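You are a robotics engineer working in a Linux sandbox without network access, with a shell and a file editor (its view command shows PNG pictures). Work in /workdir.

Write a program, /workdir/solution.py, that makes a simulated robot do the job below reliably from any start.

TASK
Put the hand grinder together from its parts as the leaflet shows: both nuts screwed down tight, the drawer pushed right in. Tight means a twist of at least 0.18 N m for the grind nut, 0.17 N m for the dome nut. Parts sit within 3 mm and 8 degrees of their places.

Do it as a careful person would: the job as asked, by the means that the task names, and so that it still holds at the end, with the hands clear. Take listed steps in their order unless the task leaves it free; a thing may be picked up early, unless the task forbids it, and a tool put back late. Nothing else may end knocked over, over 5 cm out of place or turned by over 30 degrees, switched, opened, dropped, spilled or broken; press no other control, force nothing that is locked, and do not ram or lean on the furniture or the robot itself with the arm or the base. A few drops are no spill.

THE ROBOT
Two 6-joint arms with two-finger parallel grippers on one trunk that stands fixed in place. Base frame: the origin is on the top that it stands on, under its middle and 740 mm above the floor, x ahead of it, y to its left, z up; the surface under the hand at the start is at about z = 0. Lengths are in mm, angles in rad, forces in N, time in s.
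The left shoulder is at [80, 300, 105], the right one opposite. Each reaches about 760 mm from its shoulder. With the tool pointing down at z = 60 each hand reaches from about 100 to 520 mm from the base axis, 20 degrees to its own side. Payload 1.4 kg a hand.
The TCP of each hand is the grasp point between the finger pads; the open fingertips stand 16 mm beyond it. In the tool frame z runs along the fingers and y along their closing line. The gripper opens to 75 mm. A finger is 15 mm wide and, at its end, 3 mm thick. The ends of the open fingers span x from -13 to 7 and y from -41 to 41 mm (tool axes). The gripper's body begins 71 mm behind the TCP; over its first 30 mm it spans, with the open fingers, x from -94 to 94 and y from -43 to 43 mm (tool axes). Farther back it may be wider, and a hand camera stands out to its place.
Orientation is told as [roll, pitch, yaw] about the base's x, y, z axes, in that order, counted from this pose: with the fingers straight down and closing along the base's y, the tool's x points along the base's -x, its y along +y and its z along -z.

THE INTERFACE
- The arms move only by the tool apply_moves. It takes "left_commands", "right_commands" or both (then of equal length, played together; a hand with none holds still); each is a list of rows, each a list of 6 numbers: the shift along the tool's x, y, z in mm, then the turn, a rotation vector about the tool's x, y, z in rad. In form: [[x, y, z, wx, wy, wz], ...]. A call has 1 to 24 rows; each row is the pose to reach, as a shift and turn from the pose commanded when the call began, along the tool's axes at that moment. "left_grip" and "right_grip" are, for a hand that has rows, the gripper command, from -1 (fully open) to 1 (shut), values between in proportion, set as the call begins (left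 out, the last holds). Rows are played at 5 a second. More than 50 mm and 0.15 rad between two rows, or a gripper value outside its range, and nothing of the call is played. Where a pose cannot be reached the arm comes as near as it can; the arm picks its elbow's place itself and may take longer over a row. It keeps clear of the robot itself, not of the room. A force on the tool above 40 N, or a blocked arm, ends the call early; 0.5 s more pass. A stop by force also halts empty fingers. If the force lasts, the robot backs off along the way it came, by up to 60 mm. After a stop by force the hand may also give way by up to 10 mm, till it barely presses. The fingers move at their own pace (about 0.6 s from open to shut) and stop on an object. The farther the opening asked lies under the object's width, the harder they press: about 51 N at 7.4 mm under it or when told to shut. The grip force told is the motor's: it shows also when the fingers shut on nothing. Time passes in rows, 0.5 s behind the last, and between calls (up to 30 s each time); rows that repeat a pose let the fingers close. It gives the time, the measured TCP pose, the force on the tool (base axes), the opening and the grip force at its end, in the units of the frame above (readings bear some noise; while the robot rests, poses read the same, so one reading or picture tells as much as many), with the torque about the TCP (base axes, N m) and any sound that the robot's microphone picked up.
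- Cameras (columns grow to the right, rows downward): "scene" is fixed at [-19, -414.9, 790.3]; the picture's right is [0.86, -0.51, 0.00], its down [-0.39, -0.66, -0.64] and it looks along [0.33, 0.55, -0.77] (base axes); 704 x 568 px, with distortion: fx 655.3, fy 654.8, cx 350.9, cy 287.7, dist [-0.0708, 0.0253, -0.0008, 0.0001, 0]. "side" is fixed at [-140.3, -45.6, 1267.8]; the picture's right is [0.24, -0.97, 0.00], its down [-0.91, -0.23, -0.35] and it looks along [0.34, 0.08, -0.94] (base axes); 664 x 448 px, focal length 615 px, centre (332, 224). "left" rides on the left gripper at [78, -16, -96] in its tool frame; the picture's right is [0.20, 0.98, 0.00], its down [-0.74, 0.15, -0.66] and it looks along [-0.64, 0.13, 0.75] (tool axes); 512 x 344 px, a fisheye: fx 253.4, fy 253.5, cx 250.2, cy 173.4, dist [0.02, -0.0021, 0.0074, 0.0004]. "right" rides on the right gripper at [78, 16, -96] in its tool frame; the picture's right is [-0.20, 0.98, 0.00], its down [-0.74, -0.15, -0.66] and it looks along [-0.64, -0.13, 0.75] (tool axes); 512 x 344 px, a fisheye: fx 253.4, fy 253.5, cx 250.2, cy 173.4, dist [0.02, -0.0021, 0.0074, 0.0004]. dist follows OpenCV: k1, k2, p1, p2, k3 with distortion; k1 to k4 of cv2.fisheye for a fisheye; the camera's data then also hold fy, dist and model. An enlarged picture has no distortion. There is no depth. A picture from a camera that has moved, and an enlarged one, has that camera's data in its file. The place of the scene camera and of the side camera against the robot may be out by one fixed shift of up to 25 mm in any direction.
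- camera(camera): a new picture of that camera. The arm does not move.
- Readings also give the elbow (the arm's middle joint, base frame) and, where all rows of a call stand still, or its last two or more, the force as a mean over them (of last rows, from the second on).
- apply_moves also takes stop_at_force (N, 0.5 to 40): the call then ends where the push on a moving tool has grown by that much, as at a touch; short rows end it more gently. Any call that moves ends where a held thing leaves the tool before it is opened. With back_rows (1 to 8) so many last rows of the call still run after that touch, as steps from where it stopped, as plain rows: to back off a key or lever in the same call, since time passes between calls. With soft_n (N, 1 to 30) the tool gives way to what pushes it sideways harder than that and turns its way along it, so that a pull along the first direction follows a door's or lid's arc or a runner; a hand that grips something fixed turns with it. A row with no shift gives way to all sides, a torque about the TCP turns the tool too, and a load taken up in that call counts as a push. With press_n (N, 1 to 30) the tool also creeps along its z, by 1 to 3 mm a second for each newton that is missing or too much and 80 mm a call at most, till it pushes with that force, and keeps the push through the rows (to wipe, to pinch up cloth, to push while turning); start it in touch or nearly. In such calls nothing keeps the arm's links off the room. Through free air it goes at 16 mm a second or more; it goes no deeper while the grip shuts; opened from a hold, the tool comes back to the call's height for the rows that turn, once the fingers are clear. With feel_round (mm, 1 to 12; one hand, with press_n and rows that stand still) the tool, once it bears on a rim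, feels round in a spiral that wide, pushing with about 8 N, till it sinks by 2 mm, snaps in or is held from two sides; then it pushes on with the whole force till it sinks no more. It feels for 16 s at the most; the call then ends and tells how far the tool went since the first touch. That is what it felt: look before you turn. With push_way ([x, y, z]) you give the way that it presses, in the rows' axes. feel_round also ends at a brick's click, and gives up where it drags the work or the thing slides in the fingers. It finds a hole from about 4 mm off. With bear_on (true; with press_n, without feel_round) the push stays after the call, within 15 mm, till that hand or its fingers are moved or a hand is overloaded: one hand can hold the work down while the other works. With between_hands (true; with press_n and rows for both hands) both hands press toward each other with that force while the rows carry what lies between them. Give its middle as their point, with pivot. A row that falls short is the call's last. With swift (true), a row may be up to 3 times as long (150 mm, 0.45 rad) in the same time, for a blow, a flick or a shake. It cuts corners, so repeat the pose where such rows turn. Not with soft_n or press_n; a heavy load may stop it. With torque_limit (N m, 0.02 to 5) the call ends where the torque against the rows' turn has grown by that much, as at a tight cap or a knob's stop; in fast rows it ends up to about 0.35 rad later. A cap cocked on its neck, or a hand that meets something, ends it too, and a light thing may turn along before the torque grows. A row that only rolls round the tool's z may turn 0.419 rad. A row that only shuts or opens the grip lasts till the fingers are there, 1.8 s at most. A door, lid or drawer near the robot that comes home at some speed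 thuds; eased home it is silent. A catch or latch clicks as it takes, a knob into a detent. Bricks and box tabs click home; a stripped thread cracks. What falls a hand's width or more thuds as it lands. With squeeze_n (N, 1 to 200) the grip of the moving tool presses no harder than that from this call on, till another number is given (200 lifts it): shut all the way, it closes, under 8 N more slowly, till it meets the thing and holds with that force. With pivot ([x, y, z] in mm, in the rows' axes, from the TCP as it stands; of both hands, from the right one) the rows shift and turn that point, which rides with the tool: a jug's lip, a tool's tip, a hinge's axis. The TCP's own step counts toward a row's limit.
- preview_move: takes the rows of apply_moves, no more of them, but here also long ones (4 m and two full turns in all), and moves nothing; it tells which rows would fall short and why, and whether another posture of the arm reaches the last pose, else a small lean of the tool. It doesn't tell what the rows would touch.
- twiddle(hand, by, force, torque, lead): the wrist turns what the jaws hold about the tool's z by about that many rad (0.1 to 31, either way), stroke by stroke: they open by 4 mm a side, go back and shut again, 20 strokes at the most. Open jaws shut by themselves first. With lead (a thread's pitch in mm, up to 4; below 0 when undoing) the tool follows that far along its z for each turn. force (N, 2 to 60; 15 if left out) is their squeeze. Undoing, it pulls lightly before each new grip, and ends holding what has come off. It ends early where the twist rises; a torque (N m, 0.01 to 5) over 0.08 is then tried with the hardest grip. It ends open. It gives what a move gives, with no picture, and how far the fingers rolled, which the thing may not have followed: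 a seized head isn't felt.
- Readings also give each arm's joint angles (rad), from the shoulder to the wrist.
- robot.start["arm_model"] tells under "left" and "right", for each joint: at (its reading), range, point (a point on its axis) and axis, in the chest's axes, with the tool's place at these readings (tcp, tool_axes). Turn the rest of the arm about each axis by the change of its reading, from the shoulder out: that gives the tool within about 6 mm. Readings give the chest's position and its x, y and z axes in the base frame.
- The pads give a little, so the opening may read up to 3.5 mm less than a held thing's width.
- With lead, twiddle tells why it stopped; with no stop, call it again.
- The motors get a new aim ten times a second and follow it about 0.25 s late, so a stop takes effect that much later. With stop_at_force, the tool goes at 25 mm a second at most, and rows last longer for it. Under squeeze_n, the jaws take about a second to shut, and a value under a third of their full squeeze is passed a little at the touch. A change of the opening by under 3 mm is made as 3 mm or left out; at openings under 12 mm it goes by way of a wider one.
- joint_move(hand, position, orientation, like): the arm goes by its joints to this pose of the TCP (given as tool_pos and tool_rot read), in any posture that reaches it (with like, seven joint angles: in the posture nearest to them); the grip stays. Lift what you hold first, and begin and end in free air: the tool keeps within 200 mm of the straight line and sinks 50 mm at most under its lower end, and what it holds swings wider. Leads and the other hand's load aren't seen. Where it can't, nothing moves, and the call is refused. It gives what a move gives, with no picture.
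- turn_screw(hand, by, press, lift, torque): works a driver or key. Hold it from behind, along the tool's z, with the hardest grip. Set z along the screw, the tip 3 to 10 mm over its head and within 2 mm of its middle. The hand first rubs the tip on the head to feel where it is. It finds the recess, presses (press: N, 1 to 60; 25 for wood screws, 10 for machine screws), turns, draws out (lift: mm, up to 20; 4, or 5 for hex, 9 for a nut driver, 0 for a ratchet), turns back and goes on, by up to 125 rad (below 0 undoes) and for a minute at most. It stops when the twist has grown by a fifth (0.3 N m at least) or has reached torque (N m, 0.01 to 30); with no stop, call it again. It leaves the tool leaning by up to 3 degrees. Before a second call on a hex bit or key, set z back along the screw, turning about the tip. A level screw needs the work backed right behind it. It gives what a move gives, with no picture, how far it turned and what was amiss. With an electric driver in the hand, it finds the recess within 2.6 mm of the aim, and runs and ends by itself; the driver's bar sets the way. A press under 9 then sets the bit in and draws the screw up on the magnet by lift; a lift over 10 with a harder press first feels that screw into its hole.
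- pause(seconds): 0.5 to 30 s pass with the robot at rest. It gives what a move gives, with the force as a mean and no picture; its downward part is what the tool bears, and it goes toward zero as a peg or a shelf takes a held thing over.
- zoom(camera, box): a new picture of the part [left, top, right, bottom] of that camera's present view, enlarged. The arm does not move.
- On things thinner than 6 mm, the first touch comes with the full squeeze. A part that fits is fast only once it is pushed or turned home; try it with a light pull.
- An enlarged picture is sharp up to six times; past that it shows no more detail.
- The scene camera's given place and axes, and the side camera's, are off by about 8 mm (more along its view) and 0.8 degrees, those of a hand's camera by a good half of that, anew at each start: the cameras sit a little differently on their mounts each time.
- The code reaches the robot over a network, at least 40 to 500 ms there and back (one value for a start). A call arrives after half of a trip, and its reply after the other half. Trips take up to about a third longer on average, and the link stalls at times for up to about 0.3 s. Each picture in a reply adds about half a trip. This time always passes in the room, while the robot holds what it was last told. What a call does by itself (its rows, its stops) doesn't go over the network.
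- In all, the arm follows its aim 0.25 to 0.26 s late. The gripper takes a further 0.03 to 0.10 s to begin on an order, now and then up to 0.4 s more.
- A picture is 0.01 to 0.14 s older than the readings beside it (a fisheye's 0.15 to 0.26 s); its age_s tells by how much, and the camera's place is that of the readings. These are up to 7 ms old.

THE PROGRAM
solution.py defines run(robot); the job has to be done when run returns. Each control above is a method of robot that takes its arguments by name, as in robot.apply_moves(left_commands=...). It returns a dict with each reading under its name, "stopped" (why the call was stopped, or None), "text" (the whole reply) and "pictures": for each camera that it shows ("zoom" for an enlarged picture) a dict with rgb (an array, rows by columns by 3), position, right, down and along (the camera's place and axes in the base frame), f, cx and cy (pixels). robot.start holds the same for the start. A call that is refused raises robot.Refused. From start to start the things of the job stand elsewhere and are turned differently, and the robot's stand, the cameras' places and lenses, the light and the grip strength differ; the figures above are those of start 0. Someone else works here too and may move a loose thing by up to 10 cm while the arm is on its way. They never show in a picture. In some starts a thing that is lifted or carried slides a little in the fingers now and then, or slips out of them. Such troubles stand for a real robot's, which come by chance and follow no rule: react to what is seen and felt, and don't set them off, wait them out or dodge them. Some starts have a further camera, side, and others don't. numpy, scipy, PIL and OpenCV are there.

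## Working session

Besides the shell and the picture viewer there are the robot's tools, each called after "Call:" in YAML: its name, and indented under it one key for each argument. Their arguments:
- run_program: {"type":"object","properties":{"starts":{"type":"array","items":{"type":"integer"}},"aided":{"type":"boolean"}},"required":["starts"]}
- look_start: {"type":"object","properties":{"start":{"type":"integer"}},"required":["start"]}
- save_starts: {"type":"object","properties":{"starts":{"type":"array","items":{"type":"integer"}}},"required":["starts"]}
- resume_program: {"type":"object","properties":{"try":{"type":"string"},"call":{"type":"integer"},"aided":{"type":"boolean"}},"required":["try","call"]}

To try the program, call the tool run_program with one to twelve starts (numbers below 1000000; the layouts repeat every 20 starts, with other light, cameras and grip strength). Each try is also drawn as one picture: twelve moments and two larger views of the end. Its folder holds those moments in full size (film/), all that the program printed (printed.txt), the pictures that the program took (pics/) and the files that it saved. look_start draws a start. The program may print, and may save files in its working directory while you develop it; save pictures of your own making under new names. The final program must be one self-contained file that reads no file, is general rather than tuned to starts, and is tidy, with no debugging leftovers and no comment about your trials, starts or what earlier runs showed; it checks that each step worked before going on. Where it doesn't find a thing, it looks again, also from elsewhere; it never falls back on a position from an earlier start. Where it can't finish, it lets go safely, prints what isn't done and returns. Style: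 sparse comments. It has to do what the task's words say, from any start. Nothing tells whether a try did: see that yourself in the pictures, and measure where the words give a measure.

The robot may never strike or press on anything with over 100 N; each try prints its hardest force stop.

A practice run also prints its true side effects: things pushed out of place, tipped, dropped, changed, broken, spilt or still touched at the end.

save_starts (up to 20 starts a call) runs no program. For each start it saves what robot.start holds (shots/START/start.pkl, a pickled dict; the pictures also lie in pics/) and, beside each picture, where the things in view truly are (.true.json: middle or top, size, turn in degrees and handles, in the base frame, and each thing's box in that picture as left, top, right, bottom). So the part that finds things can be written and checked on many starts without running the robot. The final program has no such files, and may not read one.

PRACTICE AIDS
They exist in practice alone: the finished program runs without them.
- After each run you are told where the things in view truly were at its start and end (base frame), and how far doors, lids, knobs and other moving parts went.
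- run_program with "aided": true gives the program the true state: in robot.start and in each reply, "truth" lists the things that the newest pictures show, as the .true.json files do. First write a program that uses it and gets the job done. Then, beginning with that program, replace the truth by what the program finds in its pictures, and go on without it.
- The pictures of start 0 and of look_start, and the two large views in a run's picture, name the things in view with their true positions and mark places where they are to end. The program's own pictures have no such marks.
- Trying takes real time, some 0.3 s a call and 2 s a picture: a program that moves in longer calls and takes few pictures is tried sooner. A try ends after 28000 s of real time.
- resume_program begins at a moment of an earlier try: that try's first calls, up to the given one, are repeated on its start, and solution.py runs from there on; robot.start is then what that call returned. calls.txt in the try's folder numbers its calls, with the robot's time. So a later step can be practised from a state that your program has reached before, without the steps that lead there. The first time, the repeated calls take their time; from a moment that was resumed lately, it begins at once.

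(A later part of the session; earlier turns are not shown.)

View /workdir/pics/mont0.png

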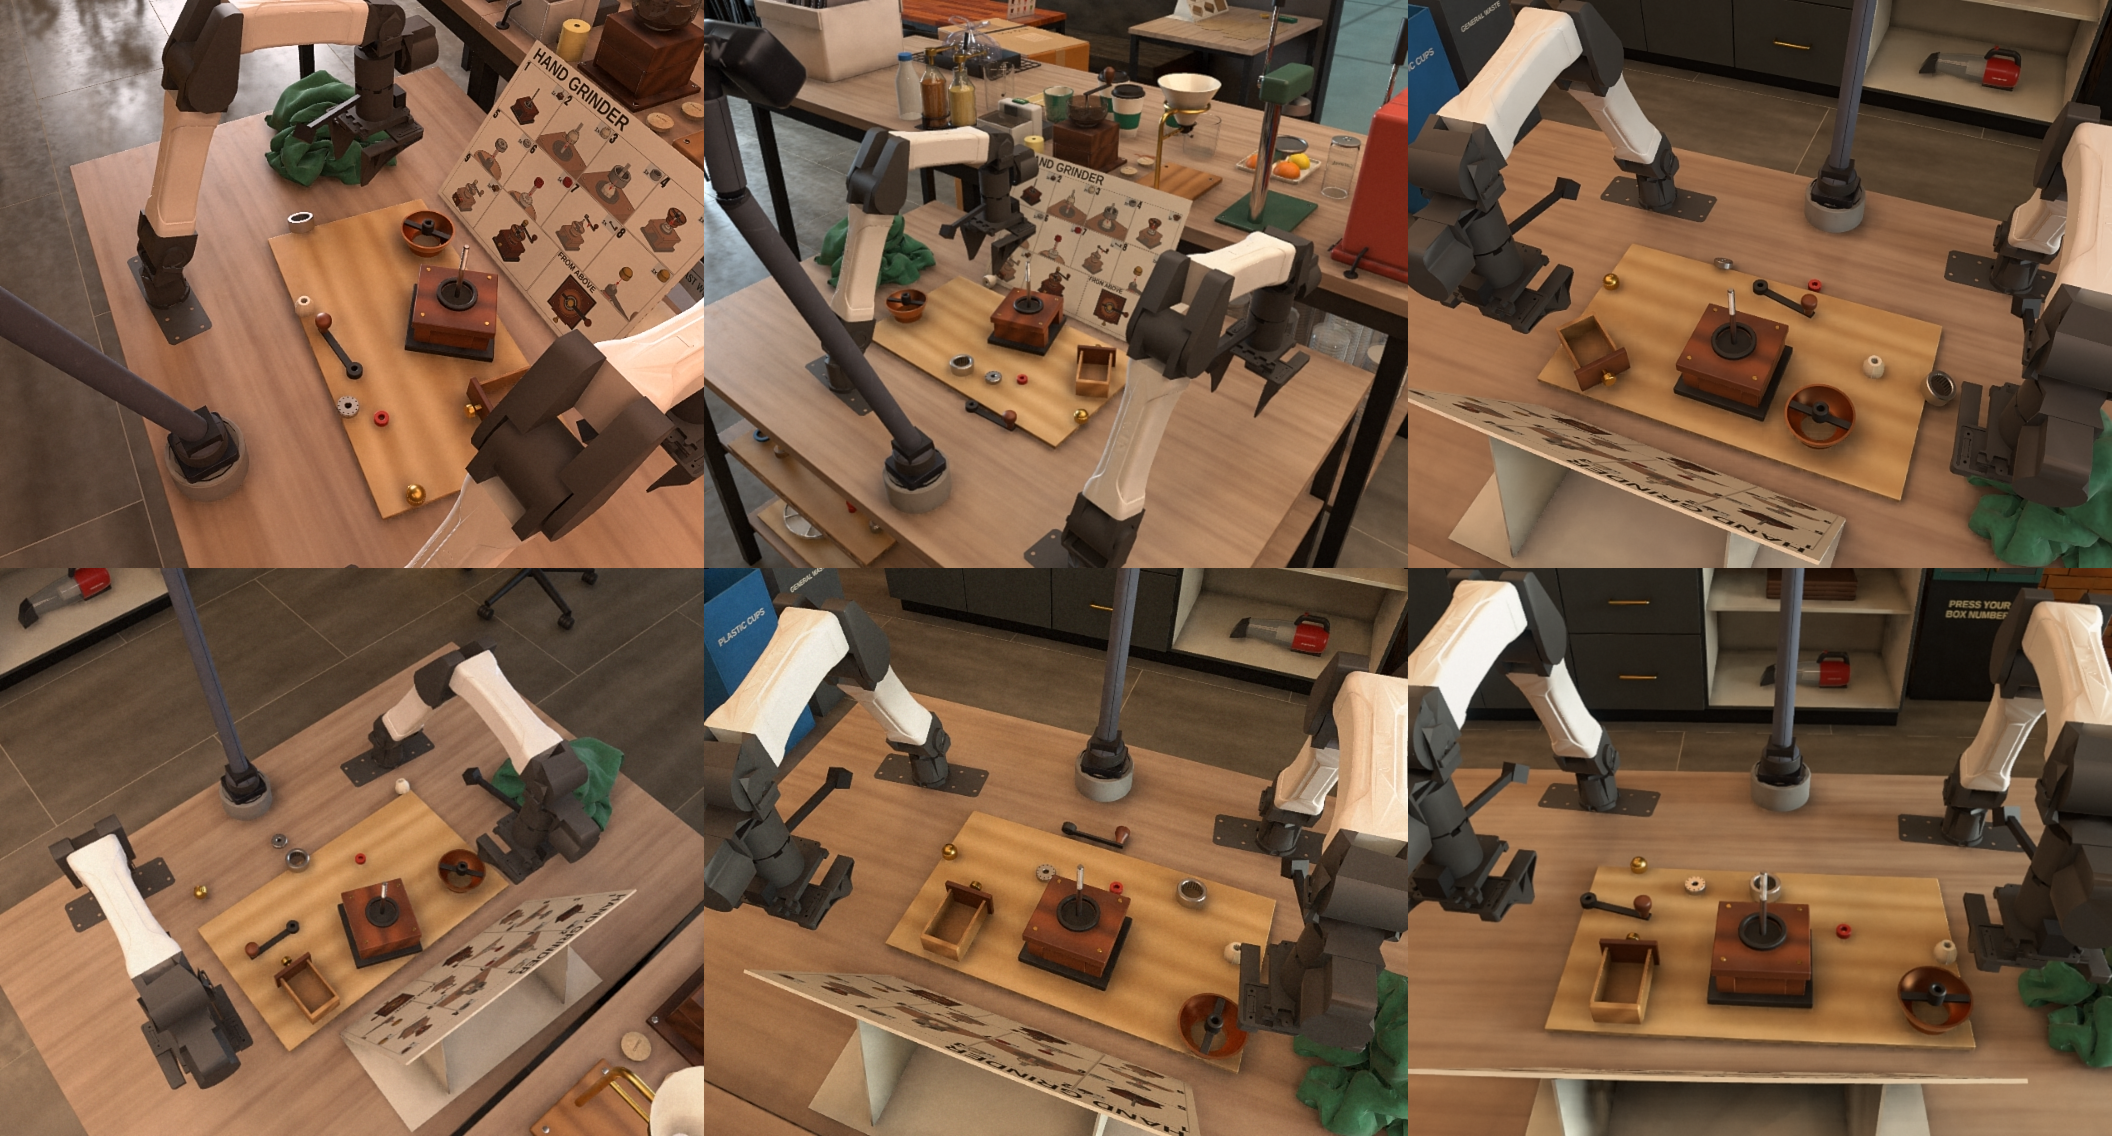

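View /workdir/pics/mont6.png

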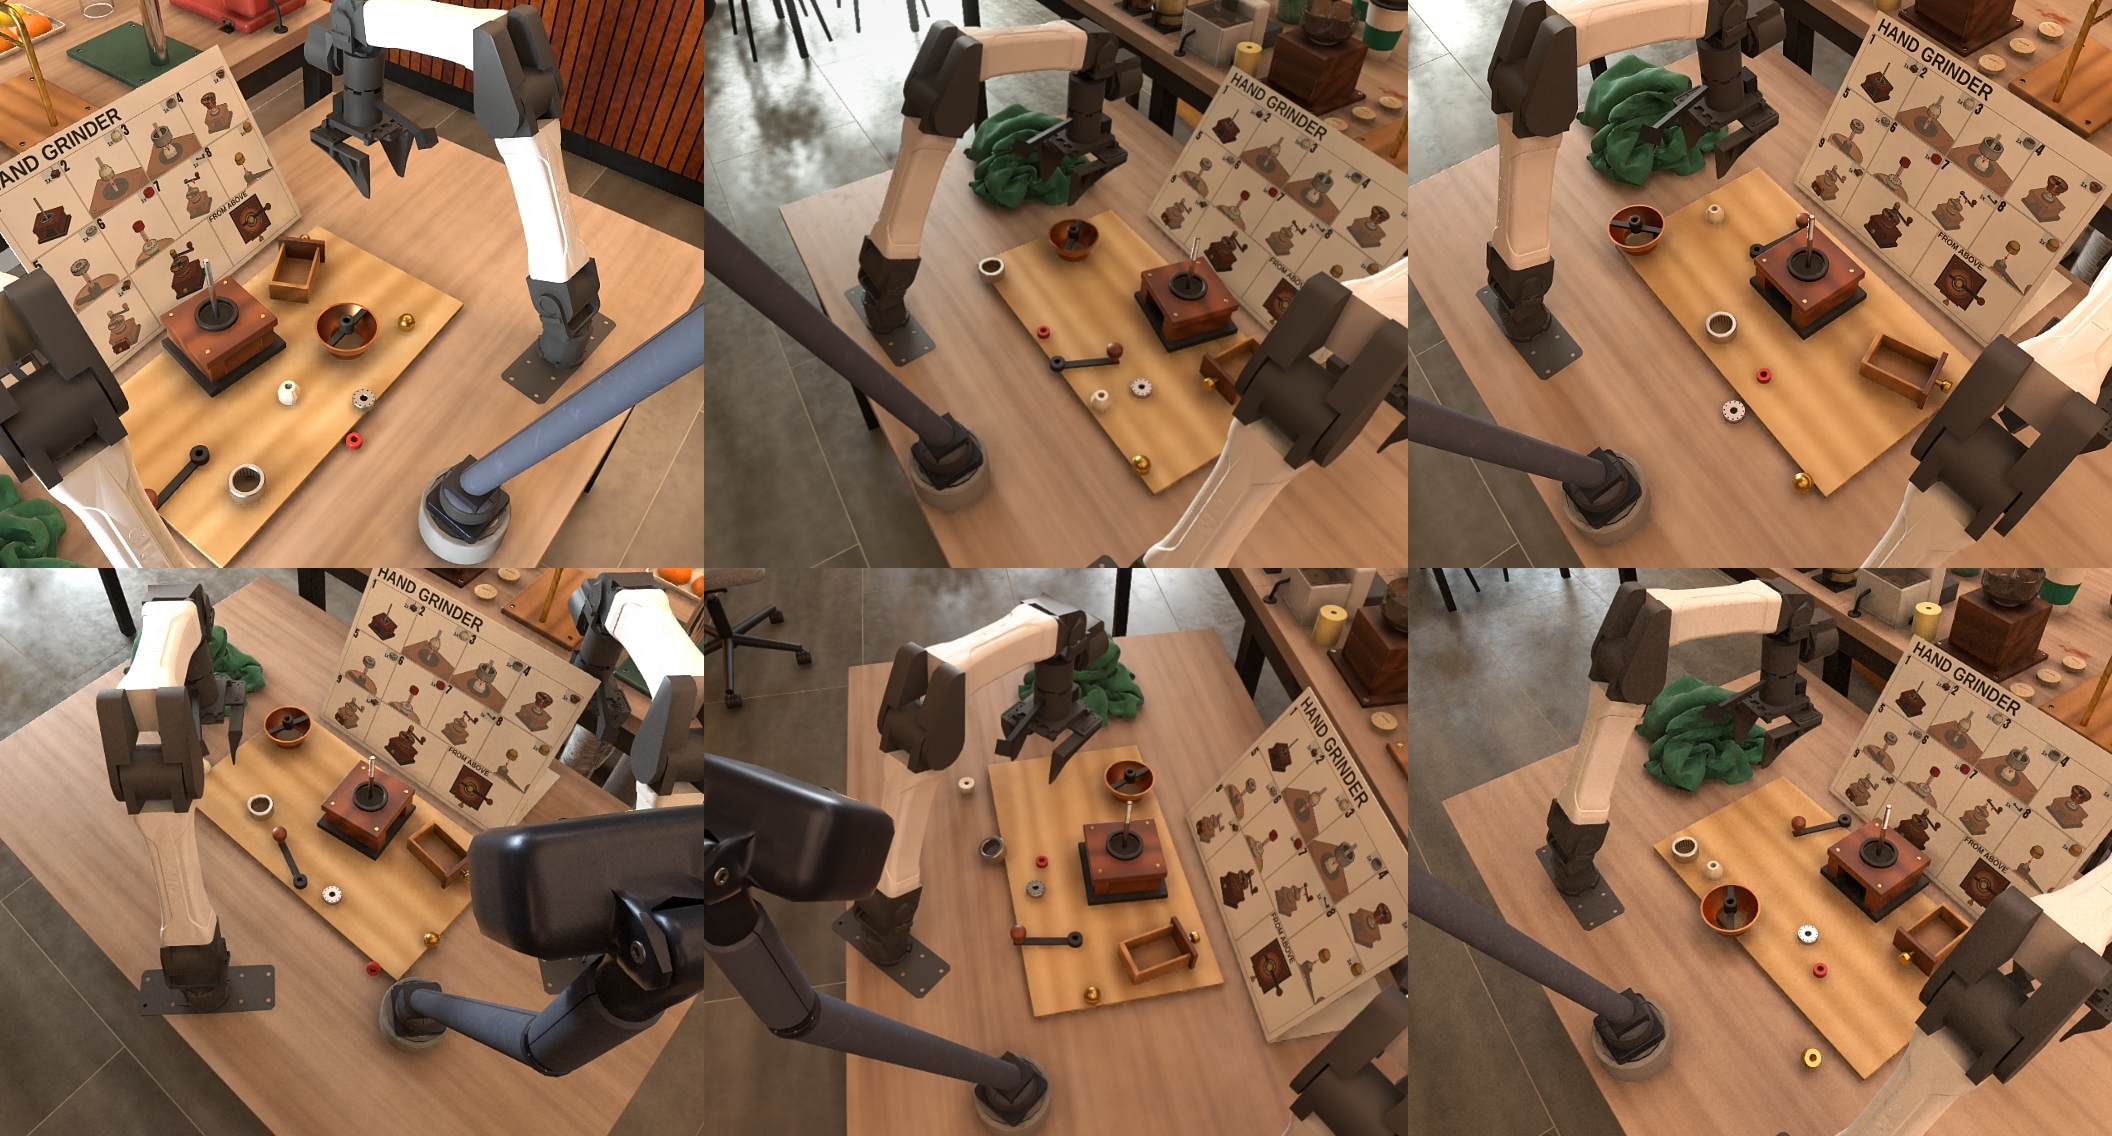

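View /workdir/pics/mont12.png

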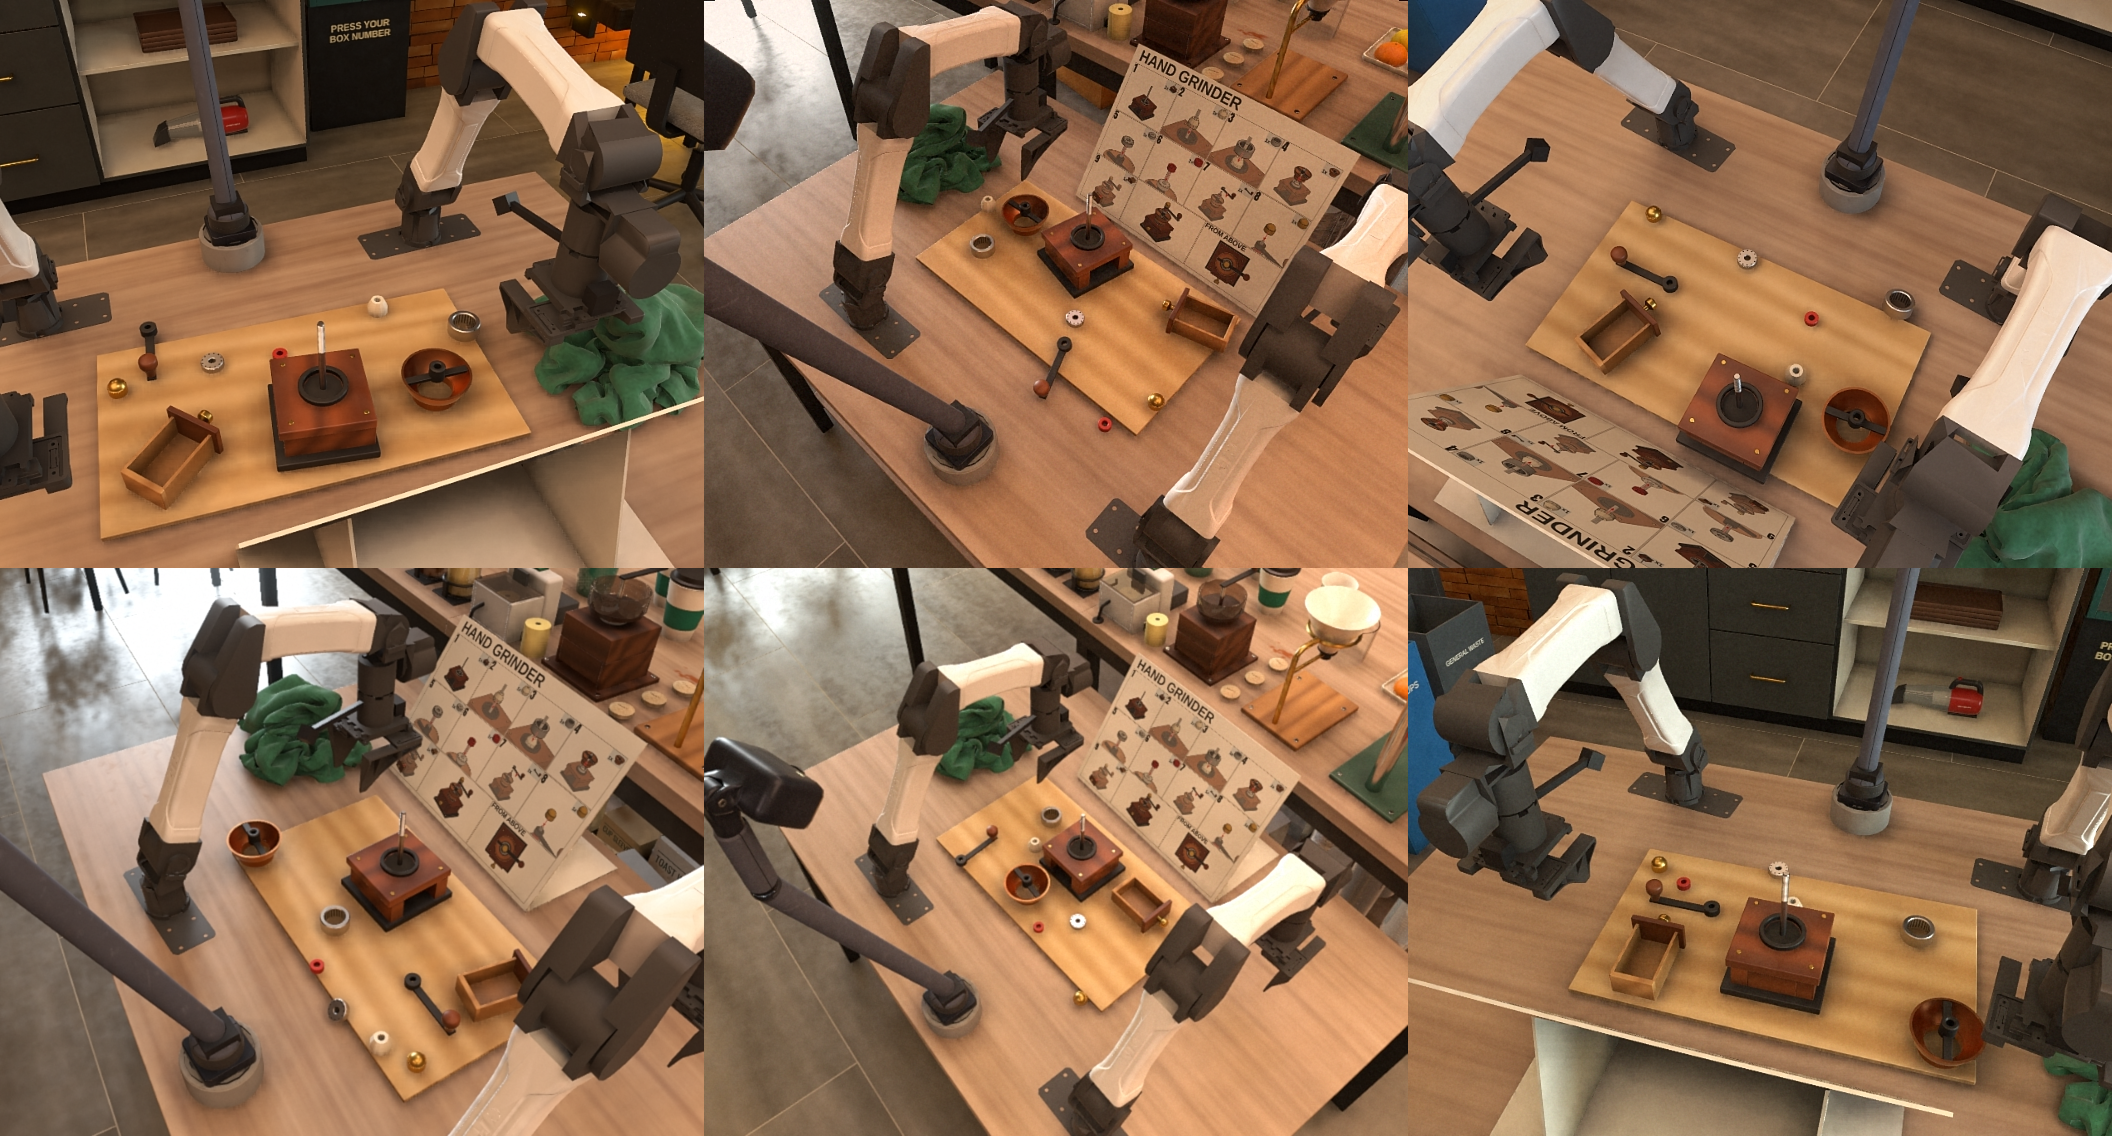

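```bash
cd /workdir; cat > solution.py <<'EOF'
import numpy as np, os, time, sys
def run(robot):
    print(os.getcwd(), os.listdir('.'), sys.version)
    def show(r, tag):
        print('==',tag, {k:v for k,v in r.items() if k not in ('pictures','truth','text','arm_model')}, list(r.get('pictures',{})))
        print(repr(r['text']))
    r = robot.apply_moves(left_commands=[[0,0,-40,0,0,0],[0,0,-80,0,0,0],[0,0,-120,0,0,0]]); show(r,'up')
    r = robot.pause(seconds=1); show(r,'pause')
    r = robot.joint_move(hand='left', position=[330,120,240], orientation=[0,0,-0.6]); show(r,'jm')
    r = robot.camera(camera='left'); show(r,'cam')
    r = robot.zoom(camera='left', box=[150,20,350,154]); show(r,'zoom')
    print({k:v for k,v in r['pictures']['zoom'].items() if k!='rgb'})
    r = robot.preview_move(left_commands=[[0,0,-300,0,0,0]]); show(r,'prev')
    for d in ([1,0,0],[1,0,0],[1,0,0],[1,0,0],[-1,0,0],[-1,0,0],[-1,0,0],[-1,0,0],[-1,0,0],[-1,0,0],[0,1,0],[0,1,0],[0,1,0],[0,1,0],[0,-1,0],[0,-1,0],[0,-1,0],[0,-1,0],[0,-1,0],[0,0,1],[0,0,1],[0,0,1],[0,0,1],[0,0,-1],[0,0,-1],[0,0,-1],[0,0,-1],[0,0,-1],[0,0,-1],[0,0,-1]):
        r = robot.apply_moves(left_commands=[list(np.array(d)*1.0)+[0,0,0]])
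        print(d, r['t'], r['left_tool_pos'], r['left_tool_rot'], r['left_ft_force'], r['left_joint angles'])
EOF
```

```text
(no output)
```

Call:
run_program:
  starts: [0]

```text
start 0: the program crashed; ended at 3 s after 3 calls; force stops 0; side effects: none; picture: runs/003_start0/film.png
truly, at the start (base frame, mm): hand grinder body middle [395.0, 14.0, 93.0], turned 139.0 degrees; cone burr middle [224.0, 151.0, 21.0], turned 167.0 degrees; ring burr middle [305.0, 310.0, 17.0], turned 61.0 degrees; copper hopper middle [458.0, 165.0, 36.0], turned 120.0 degrees; lock ring middle [220.0, -65.0, 15.0], turned -154.0 degrees; hand grinder crank middle [228.0, 59.0, 28.0], turned 90.0 degrees; hand grinder drawer middle [371.0, -134.0, 31.0], turned -101.0 degrees; grind nut middle [191.0, -27.0, 15.0], turned 0.0 degrees; dome nut middle [198.0, -176.0, 20.0], turned 154.0 degrees; green staff t-shirt middle [462.0, 492.0, 40.0], its own corners (two of the hem, then the upper outer ends) [[515.0, 377.0, 2.0], [345.0, 520.0, 2.0], [349.0, 502.0, 19.0], [515.0, 488.0, 1.0]], the middle of its top edge [395.0, 555.0, 11.0], 14% lying open; grinder parts board middle [333.0, 42.0, 5.0], turned -101.0 degrees; grinder leaflet middle [629.0, 44.0, 133.0], turned -95.0 degrees
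truly, at the end (base frame, mm): hand grinder body middle [395.0, 14.0, 93.0], turned 139.0 degrees; cone burr middle [224.0, 151.0, 21.0], turned 167.0 degrees; ring burr middle [305.0, 310.0, 17.0], turned 61.0 degrees; copper hopper middle [458.0, 165.0, 36.0], turned 120.0 degrees; lock ring middle [220.0, -65.0, 15.0], turned -154.0 degrees; hand grinder crank middle [228.0, 59.0, 28.0], turned 90.0 degrees; hand grinder drawer middle [371.0, -134.0, 31.0], turned -101.0 degrees; grind nut middle [191.0, -27.0, 15.0], turned 0.0 degrees; dome nut middle [198.0, -176.0, 20.0], turned 154.0 degrees; green staff t-shirt middle [462.0, 492.0, 40.0], its own corners (two of the hem, then the upper outer ends) [[515.0, 377.0, 2.0], [345.0, 520.0, 2.0], [349.0, 502.0, 19.0], [515.0, 488.0, 1.0]], the middle of its top edge [395.0, 555.0, 11.0], 14% lying open; grinder parts board middle [333.0, 42.0, 5.0], turned -101.0 degrees; grinder leaflet middle [629.0, 44.0, 133.0], turned -95.0 degrees
, 1.433, 1.564, 0.003]\nright_elbow: [199.1, -299.0, 340.9]\nleft joints allow a turn about the tool's z of: [2.094, -2.094]\nchest position: [0.1, -0.0, 105.0]\nchest axes: [[1.0, 0.0, 0.0], [0.0, 1.0, 0.0], [0.0, 0.0, 1.0]]"
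== pause {'stopped': None, 't': 2.4, 'left_tool_pos': [393.6, 296.0, 147.5], 'left_tool_rot': [-0.005, 0.026, 0.0], 'left_ft_force': [-2.0, -0.1, -1.5], 'left_mean force': [-1.89, 0.13, -0.83], 'left_wrist_torque': [-0.03, -0.04, -0.03], 'left_width': 75.0, 'left_grip_force': 0.1, 'left_joint angles': [0.009, 0.454, 0.0, 1.182, 1.532, 1.566, 0.007], 'left_elbow': [195.9, 299.1, 342.0], 'right_tool_pos': [397.9, -295.8, 119.0], 'right_tool_rot': [0.007, 0.035, 0.004], 'right_ft_force': [-0.3, 0.0, -0.3], 'right_mean force': [-0.02, 0.27, -0.07], 'right_wrist_torque': [0.01, 0.02, -0.01], 'right_width': 75.0, 'right_grip_force': 0.0, 'right_joint angles': [0.009, 0.466, 0.0, 1.278, 1.433, 1.564, 0.003], 'right_elbow': [199.1, -299.0, 340.9], 'chest position': [0.1, -0.0, 105.0], 'chest axes': [[1.0, 0.0, 0.0], [0.0, 1.0, 0.0], [0.0, 0.0, 1.0]]} []
't: 2.4\nleft_tool_pos: [393.6, 296.0, 147.5]\nleft_tool_rot: [-0.005, 0.026, 0.0]\nleft_ft_force: [-2.0, -0.1, -1.5]\nleft_mean force: [-1.89, 0.13, -0.83]\nleft_wrist_torque: [-0.03, -0.04, -0.03]\nleft_width: 75.0\nleft_grip_force: 0.1\nleft_joint angles: [0.009, 0.454, 0.0, 1.182, 1.532, 1.566, 0.007]\nleft_elbow: [195.9, 299.1, 342.0]\nright_tool_pos: [397.9, -295.8, 119.0]\nright_tool_rot: [0.007, 0.035, 0.004]\nright_ft_force: [-0.3, 0.0, -0.3]\nright_mean force: [-0.02, 0.27, -0.07]\nright_wrist_torque: [0.01, 0.02, -0.01]\nright_width: 75.0\nright_grip_force: 0.0\nright_joint angles: [0.009, 0.466, 0.0, 1.278, 1.433, 1.564, 0.003]\nright_elbow: [199.1, -299.0, 340.9]\nchest position: [0.1, -0.0, 105.0]\nchest axes: [[1.0, 0.0, 0.0], [0.0, 1.0, 0.0], [0.0, 0.0, 1.0]]'
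Traceback (most recent call last):
  File "solution.py", line 9, in run
    r = robot.joint_move(hand='left', position=[330,120,240], orientation=[0,0,-0.6]); show(r,'jm')
Refused: it found no way there; nothing moved
```

```bash
cd /workdir; head -c 3000 runs/003_start0/printed.txt; ls runs/003_start0/pics
```

```text
/workdir/runs/003_start0 ['.link', 'solution.py', 'printed.txt', 'pics'] 3.13.15 (main, Aug  5 2026, 12:25:43) [GCC 15.3.0]
== up {'stopped': None, 't': 0.8, 'left_tool_pos': [393.4, 295.7, 147.6], 'left_tool_rot': [-0.005, 0.028, -0.002], 'left_ft_force': [-4.6, 0.2, -3.1], 'left_wrist_torque': [-0.03, -0.06, -0.05], 'left_width': 75.0, 'left_grip_force': 0.0, 'left_joint angles': [0.009, 0.454, 0.0, 1.182, 1.534, 1.566, 0.009], 'left_elbow': [195.9, 299.1, 342.0], 'left hand out of reach, approached as far as the arm can': 'row 1 (row 1: joint 4 at its end (1 is at the shoulder); short by 9.0 mm and 0.0 rad)', 'right_tool_pos': [397.9, -295.8, 119.0], 'right_tool_rot': [0.007, 0.035, 0.004], 'right_ft_force': [-0.5, -0.4, -0.7], 'right_wrist_torque': [-0.02, -0.01, 0.01], 'right_width': 75.0, 'right_grip_force': 0.0, 'right_joint angles': [0.009, 0.466, 0.0, 1.278, 1.433, 1.564, 0.003], 'right_elbow': [199.1, -299.0, 340.9], "left joints allow a turn about the tool's z of": [2.094, -2.094], 'chest position': [0.1, -0.0, 105.0], 'chest axes': [[1.0, 0.0, 0.0], [0.0, 1.0, 0.0], [0.0, 0.0, 1.0]]} []
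"t: 0.8\nleft_tool_pos: [393.4, 295.7, 147.6]\nleft_tool_rot: [-0.005, 0.028, -0.002]\nleft_ft_force: [-4.6, 0.2, -3.1]\nleft_wrist_torque: [-0.03, -0.06, -0.05]\nleft_width: 75.0\nleft_grip_force: 0.0\nleft_joint angles: [0.009, 0.454, 0.0, 1.182, 1.534, 1.566, 0.009]\nleft_elbow: [195.9, 299.1, 342.0]\nleft hand out of reach, approached as far as the arm can: row 1 (row 1: joint 4 at its end (1 is at the shoulder); short by 9.0 mm and 0.0 rad)\nright_tool_pos: [397.9, -295.8, 119.0]\nright_tool_rot: [0.007, 0.035, 0.004]\nright_ft_force: [-0.5, -0.4, -0.7]\nright_wrist_torque: [-0.02, -0.01, 0.01]\nright_width: 75.0\nright_grip_force: 0.0\nright_joint angles: [0.009, 0.466, 0.0, 1.278, 1.433, 1.564, 0.003]\nright_elbow: [199.1, -299.0, 340.9]\nleft joints allow a turn about the tool's z of: [2.094, -2.094]\nchest position: [0.1, -0.0, 105.0]\nchest axes: [[1.0, 0.0, 0.0], [0.0, 1.0, 0.0], [0.0, 0.0, 1.0]]"
== pause {'stopped': None, 't': 2.4, 'left_tool_pos': [393.6, 296.0, 147.5], 'left_tool_rot': [-0.005, 0.026, 0.0], 'left_ft_force': [-2.0, -0.1, -1.5], 'left_mean force': [-1.89, 0.13, -0.83], 'left_wrist_torque': [-0.03, -0.04, -0.03], 'left_width': 75.0, 'left_grip_force': 0.1, 'left_joint angles': [0.009, 0.454, 0.0, 1.182, 1.532, 1.566, 0.007], 'left_elbow': [195.9, 299.1, 342.0], 'right_tool_pos': [397.9, -295.8, 119.0], 'right_tool_rot': [0.007, 0.035, 0.004], 'right_ft_force': [-0.3, 0.0, -0.3], 'right_mean force': [-0.02, 0.27, -0.07], 'right_wrist_torque': [0.01, 0.02, -0.01], 'right_width': 75.0, 'right_grip_force': 0.0, 'right_joint angles': [0.009, 0.466, 0.0, 1.278, 1.433, 1.564, 0.003], 'right_elbow': [199.1, -299.0, 340.9], 'chest position': [0.1, -0.0, 105.0], 'chest axes': [[1.0, 0.0, 0.0], [0.0, 1.0, 0.0], [0.0, 0.0, 1.0]]} []
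't: 2.4\nleft_tool_pos: [393.6, 296.0, 147.5]\nleft_tool_rot: [-0.005, 0.026, 0.0]\nleft_ft_force: [-2.0000_left.json
000_left.png
000_right.json
000_right.png
000_scene.json
000_scene.png
000_side.json
000_side.png
```

View /workdir/runs/003_start0/film.png

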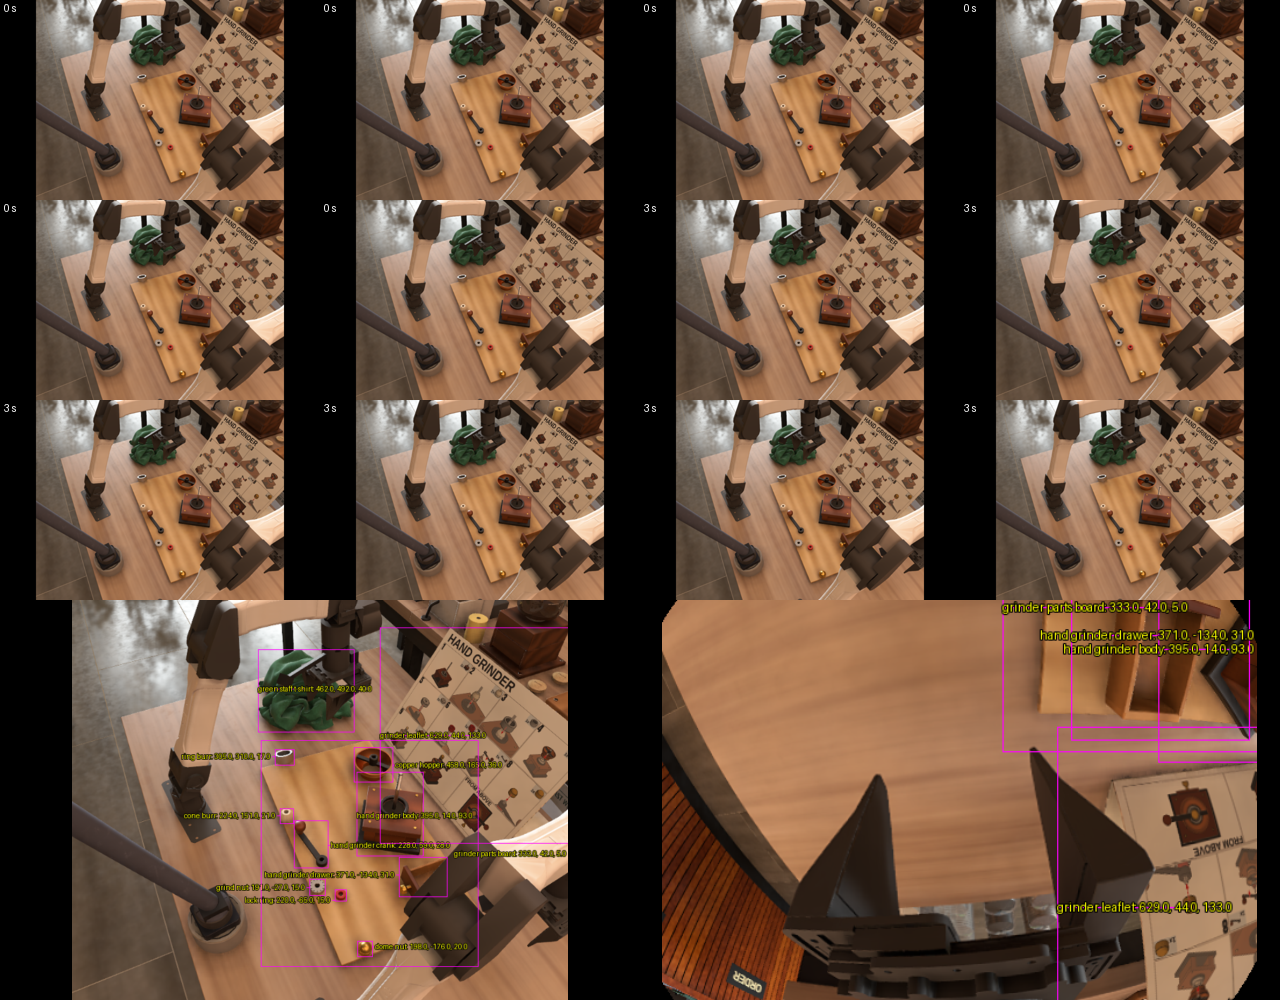

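```bash
mkdir -p /workdir/dev; cd /workdir/dev
cat > k0.py <<'EOF'
import pickle, numpy as np
from scipy.spatial.transform import Rotation as Rot
def fk(m,q):
    T=np.eye(4)
    for a,p,d in zip(m['axis'],m['point'],np.array(q)-m['at']):
        a=np.array(a);p=np.array(p)
        if np.linalg.norm(a)<.5: continue
        R=Rot.from_rotvec(a/np.linalg.norm(a)*d).as_matrix()
        M=np.eye(4);M[:3,:3]=R;M[:3,3]=p-R@p
        T=T@M
    E=np.eye(4);E[:3,:3]=np.array(m['tool_axes']).T;E[:3,3]=m['tcp']
    return T@E
np.set_printoptions(precision=4,suppress=True)
for i in (0,1,10):
    s=pickle.load(open(f'../shots/{i}/start.pkl','rb'))
    print(s.keys() if i==0 else '')
    for h in ('left','right'):
        m=s['arm_model'][h]
        print(h,m['axis'][0],m['axis'][5],m['axis'][6], m['range'][0])
        for q in ([0,0,0,np.pi/2,np.pi/2,np.pi/2,0],[0,0,0,0,0,np.pi/2,0]):
            T=fk(m,q);print(T[:3].ravel())
EOF
python3 k0.py; python3 - <<'EOF'
import pickle
for i in range(20):
    s=pickle.load(open(f'/workdir/shots/{i}/start.pkl','rb'))
    p=s['pictures']
    print(i,[ (k,p[k]['f'],p[k]['cx'],p[k]['cy'],p[k].get('dist')) for k in ('left',)], p['side']['position'],p['side']['along'],p['side']['f'], s['right_joint angles'] if i==10 else '')
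EOF
```

```text
dict_keys(['stopped', 'text', 't', 'left_tool_pos', 'left_tool_rot', 'left_ft_force', 'left_wrist_torque', 'left_width', 'left_grip_force', 'left_joint angles', 'left_elbow', 'right_tool_pos', 'right_tool_rot', 'right_ft_force', 'right_wrist_torque', 'right_width', 'right_grip_force', 'right_joint angles', 'right_elbow', 'chest position', 'chest axes', 'pictures', 'arm_model'])
left [0.0, 0.0, -1.0] [0.9995, -0.0068, -0.0323] [0.0324, 0.0047, 0.9995] [-2.58309, 3.01942]
[ -1.       0.      -0.0001 280.9243  -0.       1.      -0.     300.0259
   0.0001  -0.0001  -1.      83.6826]
[  1.      -0.       0.0001  64.0805  -0.       1.      -0.     300.0237
  -0.0001   0.0001   1.     749.4297]
right [0.0, 0.0, 1.0] [-0.9994, -0.0077, 0.0352] [-0.0352, 0.0071, -0.9994] [-2.58309, 3.01942]
[  -1.        0.       -0.0001  281.009    -0.        1.        0.
 -300.0006    0.0001    0.       -1.       83.6801]
[   1.       -0.0001    0.0001   64.0162    0.        1.        0.
 -300.0049   -0.0001   -0.        1.      749.3694]

left [0.0, 0.0, -1.0] [0.9996, -0.0062, -0.0261] [0.0261, 0.0029, 0.9997] [-2.58309, 3.01942]
[ -1.      -0.0001  -0.0001 281.0001  -0.0001   1.       0.0001 300.03
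   0.0001   0.      -1.      83.6742]
[  1.      -0.0001   0.0001  64.0536   0.       1.       0.0001 300.0126
  -0.0001  -0.       1.     749.4469]
right [0.0, 0.0, 1.0] [-0.9992, -0.007, 0.0398] [-0.0399, 0.0046, -0.9992] [-2.58309, 3.01942]
[  -1.       -0.       -0.0001  280.9701   -0.        1.       -0.
 -299.9899    0.0001   -0.0001   -1.       83.7153]
[   1.       -0.        0.0001   63.9805    0.        1.       -0.
 -299.9942   -0.0001    0.0001    1.      749.3903]

left [0.0, 0.0, -1.0] [0.9998, -0.007, -0.0186] [0.0187, 0.0046, 0.9998] [-2.58309, 3.01942]
[ -1.       0.       0.     281.0274   0.       1.      -0.     299.977
  -0.      -0.      -1.      83.7607]
[  1.       0.      -0.      64.0144  -0.       1.      -0.     299.9813
   0.       0.       1.     749.2954]
right [0.0, 0.0, 1.0] [-0.9648, 0.2628, -0.0059] [0.0044, -0.0061, -1.0] [-2.58309, 3.01942]
[  -1.        0.0001   -0.0001  281.0082    0.        1.       -0.
 -300.025     0.0001   -0.       -1.       83.7391]
[   1.        0.0001    0.0001   63.9722   -0.0002    1.       -0.
 -300.0033   -0.0001    0.        1.      749.2871]
0 [('left', 253.4, 250.2, 173.4, array([ 0.02  , -0.0021,  0.0074,  0.0004]))] [-140.3  -45.6 1267.8] [ 0.3394  0.0847 -0.9368] 615.4 
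1 [('left', 253.4, 250.2, 173.4, array([ 0.02  , -0.0021,  0.0074,  0.0004]))] [ 122. -165.  988.] [ 0.1534  0.2715 -0.9501] 615.4 
2 [('left', 253.4, 250.2, 173.4, array([ 0.02  , -0.0021,  0.0074,  0.0004]))] [  45.1  -58.9 1018.5] [ 0.2083  0.0624 -0.9761] 540.3 
3 [('left', 253.4, 250.2, 173.4, array([ 0.02  , -0.0021,  0.0074,  0.0004]))] [  66.6 -182.7  980.1] [ 0.217   0.2735 -0.9371] 571.1 
4 [('left', 253.4, 250.2, 173.4, array([ 0.02  , -0.0021,  0.0074,  0.0004]))] [-89.9 -15.1 935.3] [ 0.3861  0.0181 -0.9223] 615.4 
5 [('left', 253.4, 250.2, 173.4, array([ 0.02  , -0.0021,  0.0074,  0.0004]))] [ 158.6 -121.7  953.7] [ 0.1818  0.1199 -0.976 ] 550.1 
6 [('left', 253.4, 250.2, 173.4, array([ 0.02  , -0.0021,  0.0074,  0.0004]))] [  16.9 -166.   961.5] [ 0.2539  0.1863 -0.9491] 575.6 
7 [('left', 253.4, 250.2, 173.4, array([ 0.02  , -0.0021,  0.0074,  0.0004]))] [114.  110.9 989.8] [ 0.1347 -0.0318 -0.9904] 462.3 
8 [('left', 253.4, 250.2, 173.4, array([ 0.02  , -0.0021,  0.0074,  0.0004]))] [ 402.2 -274.3 1282.4] [-0.0943  0.2556 -0.9622] 615.4 
9 [('left', 253.4, 250.2, 173.4, array([ 0.02  , -0.0021,  0.0074,  0.0004]))] [ 193.4 -290.8 1323.3] [ 0.0161  0.2916 -0.9564] 615.4 
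10 [('left', 253.4, 250.2, 173.4, array([ 0.02  , -0.0021,  0.0074,  0.0004]))] [-178.8  184.6 1375.1] [ 0.3418 -0.0951 -0.935 ] 615.4 [-0.265, 0.056, 0.0, 1.738, 1.342, 1.576, -0.267]
11 [('left', 253.4, 250.2, 173.4, array([ 0.02  , -0.0021,  0.0074,  0.0004]))] [ -88.   213.7 1258.2] [ 0.2803 -0.1414 -0.9494] 615.4 
12 [('left', 253.4, 250.2, 173.4, array([ 0.02  , -0.0021,  0.0074,  0.0004]))] [ -483.8 -1008.7  1113.8] [ 0.4695  0.6453 -0.6025] 615.4 
13 [('left', 253.4, 250.2, 173.4, array([ 0.02  , -0.0021,  0.0074,  0.0004]))] [ 385.7 -168.7  953.1] [-0.1975  0.2273 -0.9536] 485.3 
14 [('left', 253.4, 250.2, 173.4, array([ 0.02  , -0.0021,  0.0074,  0.0004]))] [121.3 -89.2 990.8] [ 0.1465  0.1593 -0.9763] 615.4 
15 [('left', 253.4, 250.2, 173.4, array([ 0.02  , -0.0021,  0.0074,  0.0004]))] [  25.7  107.9 1050.7] [ 0.2021 -0.0488 -0.9782] 569.5 
16 [('left', 253.4, 250.2, 173.4, array([ 0.02  , -0.0021,  0.0074,  0.0004]))] [ -57.7   94.7 1318.7] [ 0.2562 -0.0497 -0.9653] 615.4 
17 [('left', 253.4, 250.2, 173.4, array([ 0.02  , -0.0021,  0.0074,  0.0004]))] [ -79.8   85.3 1269.2] [ 0.2932 -0.0753 -0.9531] 615.4 
18 [('left', 253.4, 250.2, 173.4, array([ 0.02  , -0.0021,  0.0074,  0.0004]))] [-86.6 343.5 807.2] [ 0.4331 -0.387  -0.8141] 585.9 
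19 [('left', 253.4, 250.2, 173.4, array([ 0.02  , -0.0021,  0.0074,  0.0004]))] [-23.  -42.8 916.6] [ 0.3432  0.0788 -0.936 ] 551.9 
```

```bash
cd /workdir/dev; cat > kin.py <<'EOF'
import numpy as np
from scipy.spatial.transform import Rotation as Rot
def rx(a): c,s=np.cos(a),np.sin(a); return np.array([[1,0,0],[0,c,-s],[0,s,c]])
def ry(a): c,s=np.cos(a),np.sin(a); return np.array([[c,0,s],[0,1,0],[-s,0,c]])
def rz(a): c,s=np.cos(a),np.sin(a); return np.array([[c,-s,0],[s,c,0],[0,0,1]])
DOWN=np.diag([-1.,1,-1])
def pose(R,p):
    T=np.eye(4);T[:3,:3]=R;T[:3,3]=p;return T
def inv(T): return pose(T[:3,:3].T,-T[:3,:3].T@T[:3,3])
def rotvec(R): return Rot.from_matrix(R).as_rotvec()
def rotm(v): return Rot.from_rotvec(v).as_matrix()
def read_pose(r,h):
    a=r[h+'_tool_rot']; return pose(rz(a[2])@ry(a[1])@rx(a[0])@DOWN,r[h+'_tool_pos'])
def rpy(R): return Rot.from_matrix(R@DOWN).as_euler('xyz')
SIDE={'left':1,'right':-1}
LO=np.array([-2.5,-1.53589,0.03491,-1.53589,-1.53589,-2.05949]);HI=np.array([2.5,2.05949,3.05433,1.53589,1.53589,2.05949])
L1,L2,A2,L3,TCP=264.,np.hypot(60,245),np.arctan2(60,245),74.06,np.array([44.,0,166.3])
def fk(h,q):
    R0=rz(q[0]);th=q[1]+q[2]+q[3];f=q[1]+q[2]-A2
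    W=np.array([20+L1*np.sin(q[1])+L2*np.sin(f)+L3*np.sin(th),0,105+L1*np.cos(q[1])+L2*np.cos(f)+L3*np.cos(th)])
    R=R0@ry(th)@rx(q[4])@rz(q[5])
    return pose(R,np.array([60,300*SIDE[h],0])+R0@W+R@TCP)
def ik(h,T):
    R=T[:3,:3];W=T[:3,3]-R@TCP-np.array([60,300*SIDE[h],0])
    a0=np.arctan2(W[1],W[0]);M=rz(-a0)@R
    b=np.arcsin(np.clip(-M[1,2],-1,1));th=np.arctan2(M[0,2],M[2,2])%(2*np.pi);c=np.arctan2(M[1,0],M[1,1])
    u=np.hypot(W[0],W[1])-20-L3*np.sin(th);v=W[2]-105-L3*np.cos(th)
    k=(u*u+v*v-L1*L1-L2*L2)/(2*L1*L2)
    if abs(k)>1: return None
    e=np.arccos(k);q1=np.arctan2(u,v)-np.arctan2(L2*np.sin(e),L1+L2*np.cos(e))
    return np.array([a0,q1,e+A2,th-q1-e-A2,b,c])
def margin(h,T):
    q=ik(h,T)
    return -9 if q is None else min((q-LO).min(),(HI-q).min())
def read_q(r,h):
    q=r[h+'_joint angles'];s=-SIDE[h]
    return np.array([s*q[0],q[1],q[3],q[4],s*(q[5]-np.pi/2),s*q[6]])
def tool(p,yaw,tilt=0.,lat=0.):
    "yaw: azimuth of the direction away from the camera; tilt>0 swings fingers to that direction"
    return pose(rz(yaw)@ry(-tilt)@rx(lat)@DOWN,p)
if __name__=='__main__':
    import pickle
    np.set_printoptions(precision=3,suppress=True)
    for i in (0,10):
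        s=pickle.load(open(f'../shots/{i}/start.pkl','rb'))
        for h in SIDE:
            T=read_pose(s,h);print(ik(h,T),read_q(s,h),(fk(h,read_q(s,h))-T)[:3,3])
    for r in (200,250,300,350,400,450,500,550):
        out=[]
        for z in (30,100,150,195,230,280):
            ok=[t for t in range(-60,121) if margin('left',tool([60+r,300,z],0,np.radians(t)))>0.02]
            out.append((ok[0],ok[-1]) if ok else None)
        print(r,out)
EOF
python3 kin.py
```

```text
[-0.006  0.446  1.322  1.406  0.005 -0.008] [-0.007  0.447  1.321  1.405  0.005 -0.007] [ 0.484 -0.148  0.04 ]
[ 0.008  0.466  1.278  1.432 -0.007  0.004] [ 0.007  0.466  1.279  1.433 -0.007  0.003] [-0.326 -0.275 -0.116]
[-0.007  0.453  1.266  1.442  0.005 -0.007] [-0.007  0.452  1.267  1.442  0.005 -0.007] [-0.291  0.13   0.096]
[-0.265  0.055  1.738  1.342  0.005 -0.266] [-0.265  0.056  1.738  1.342  0.005 -0.267] [-0.067 -0.038 -0.165]
200 [(-43, 57), (-23, 70), (-7, 77), (7, 84), (17, 90), (29, 101)]
250 [(-34, 60), (-18, 77), (-6, 89), (6, 100), (15, 108), (26, 120)]
300 [(-26, 68), (-13, 81), (-3, 91), (7, 102), (15, 110), (26, 120)]
350 [(-18, 80), (-7, 92), (2, 101), (10, 109), (17, 114), (27, 120)]
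400 [(-10, 83), (-1, 93), (7, 101), (15, 108), (21, 113), (30, 120)]
450 [(-1, 86), (7, 95), (14, 102), (21, 108), (27, 113), (36, 120)]
500 [(9, 90), (16, 98), (22, 104), (29, 110), (35, 114), (43, 120)]
550 [(21, 95), (27, 102), (33, 107), (39, 113), (44, 117), (52, 120)]
```

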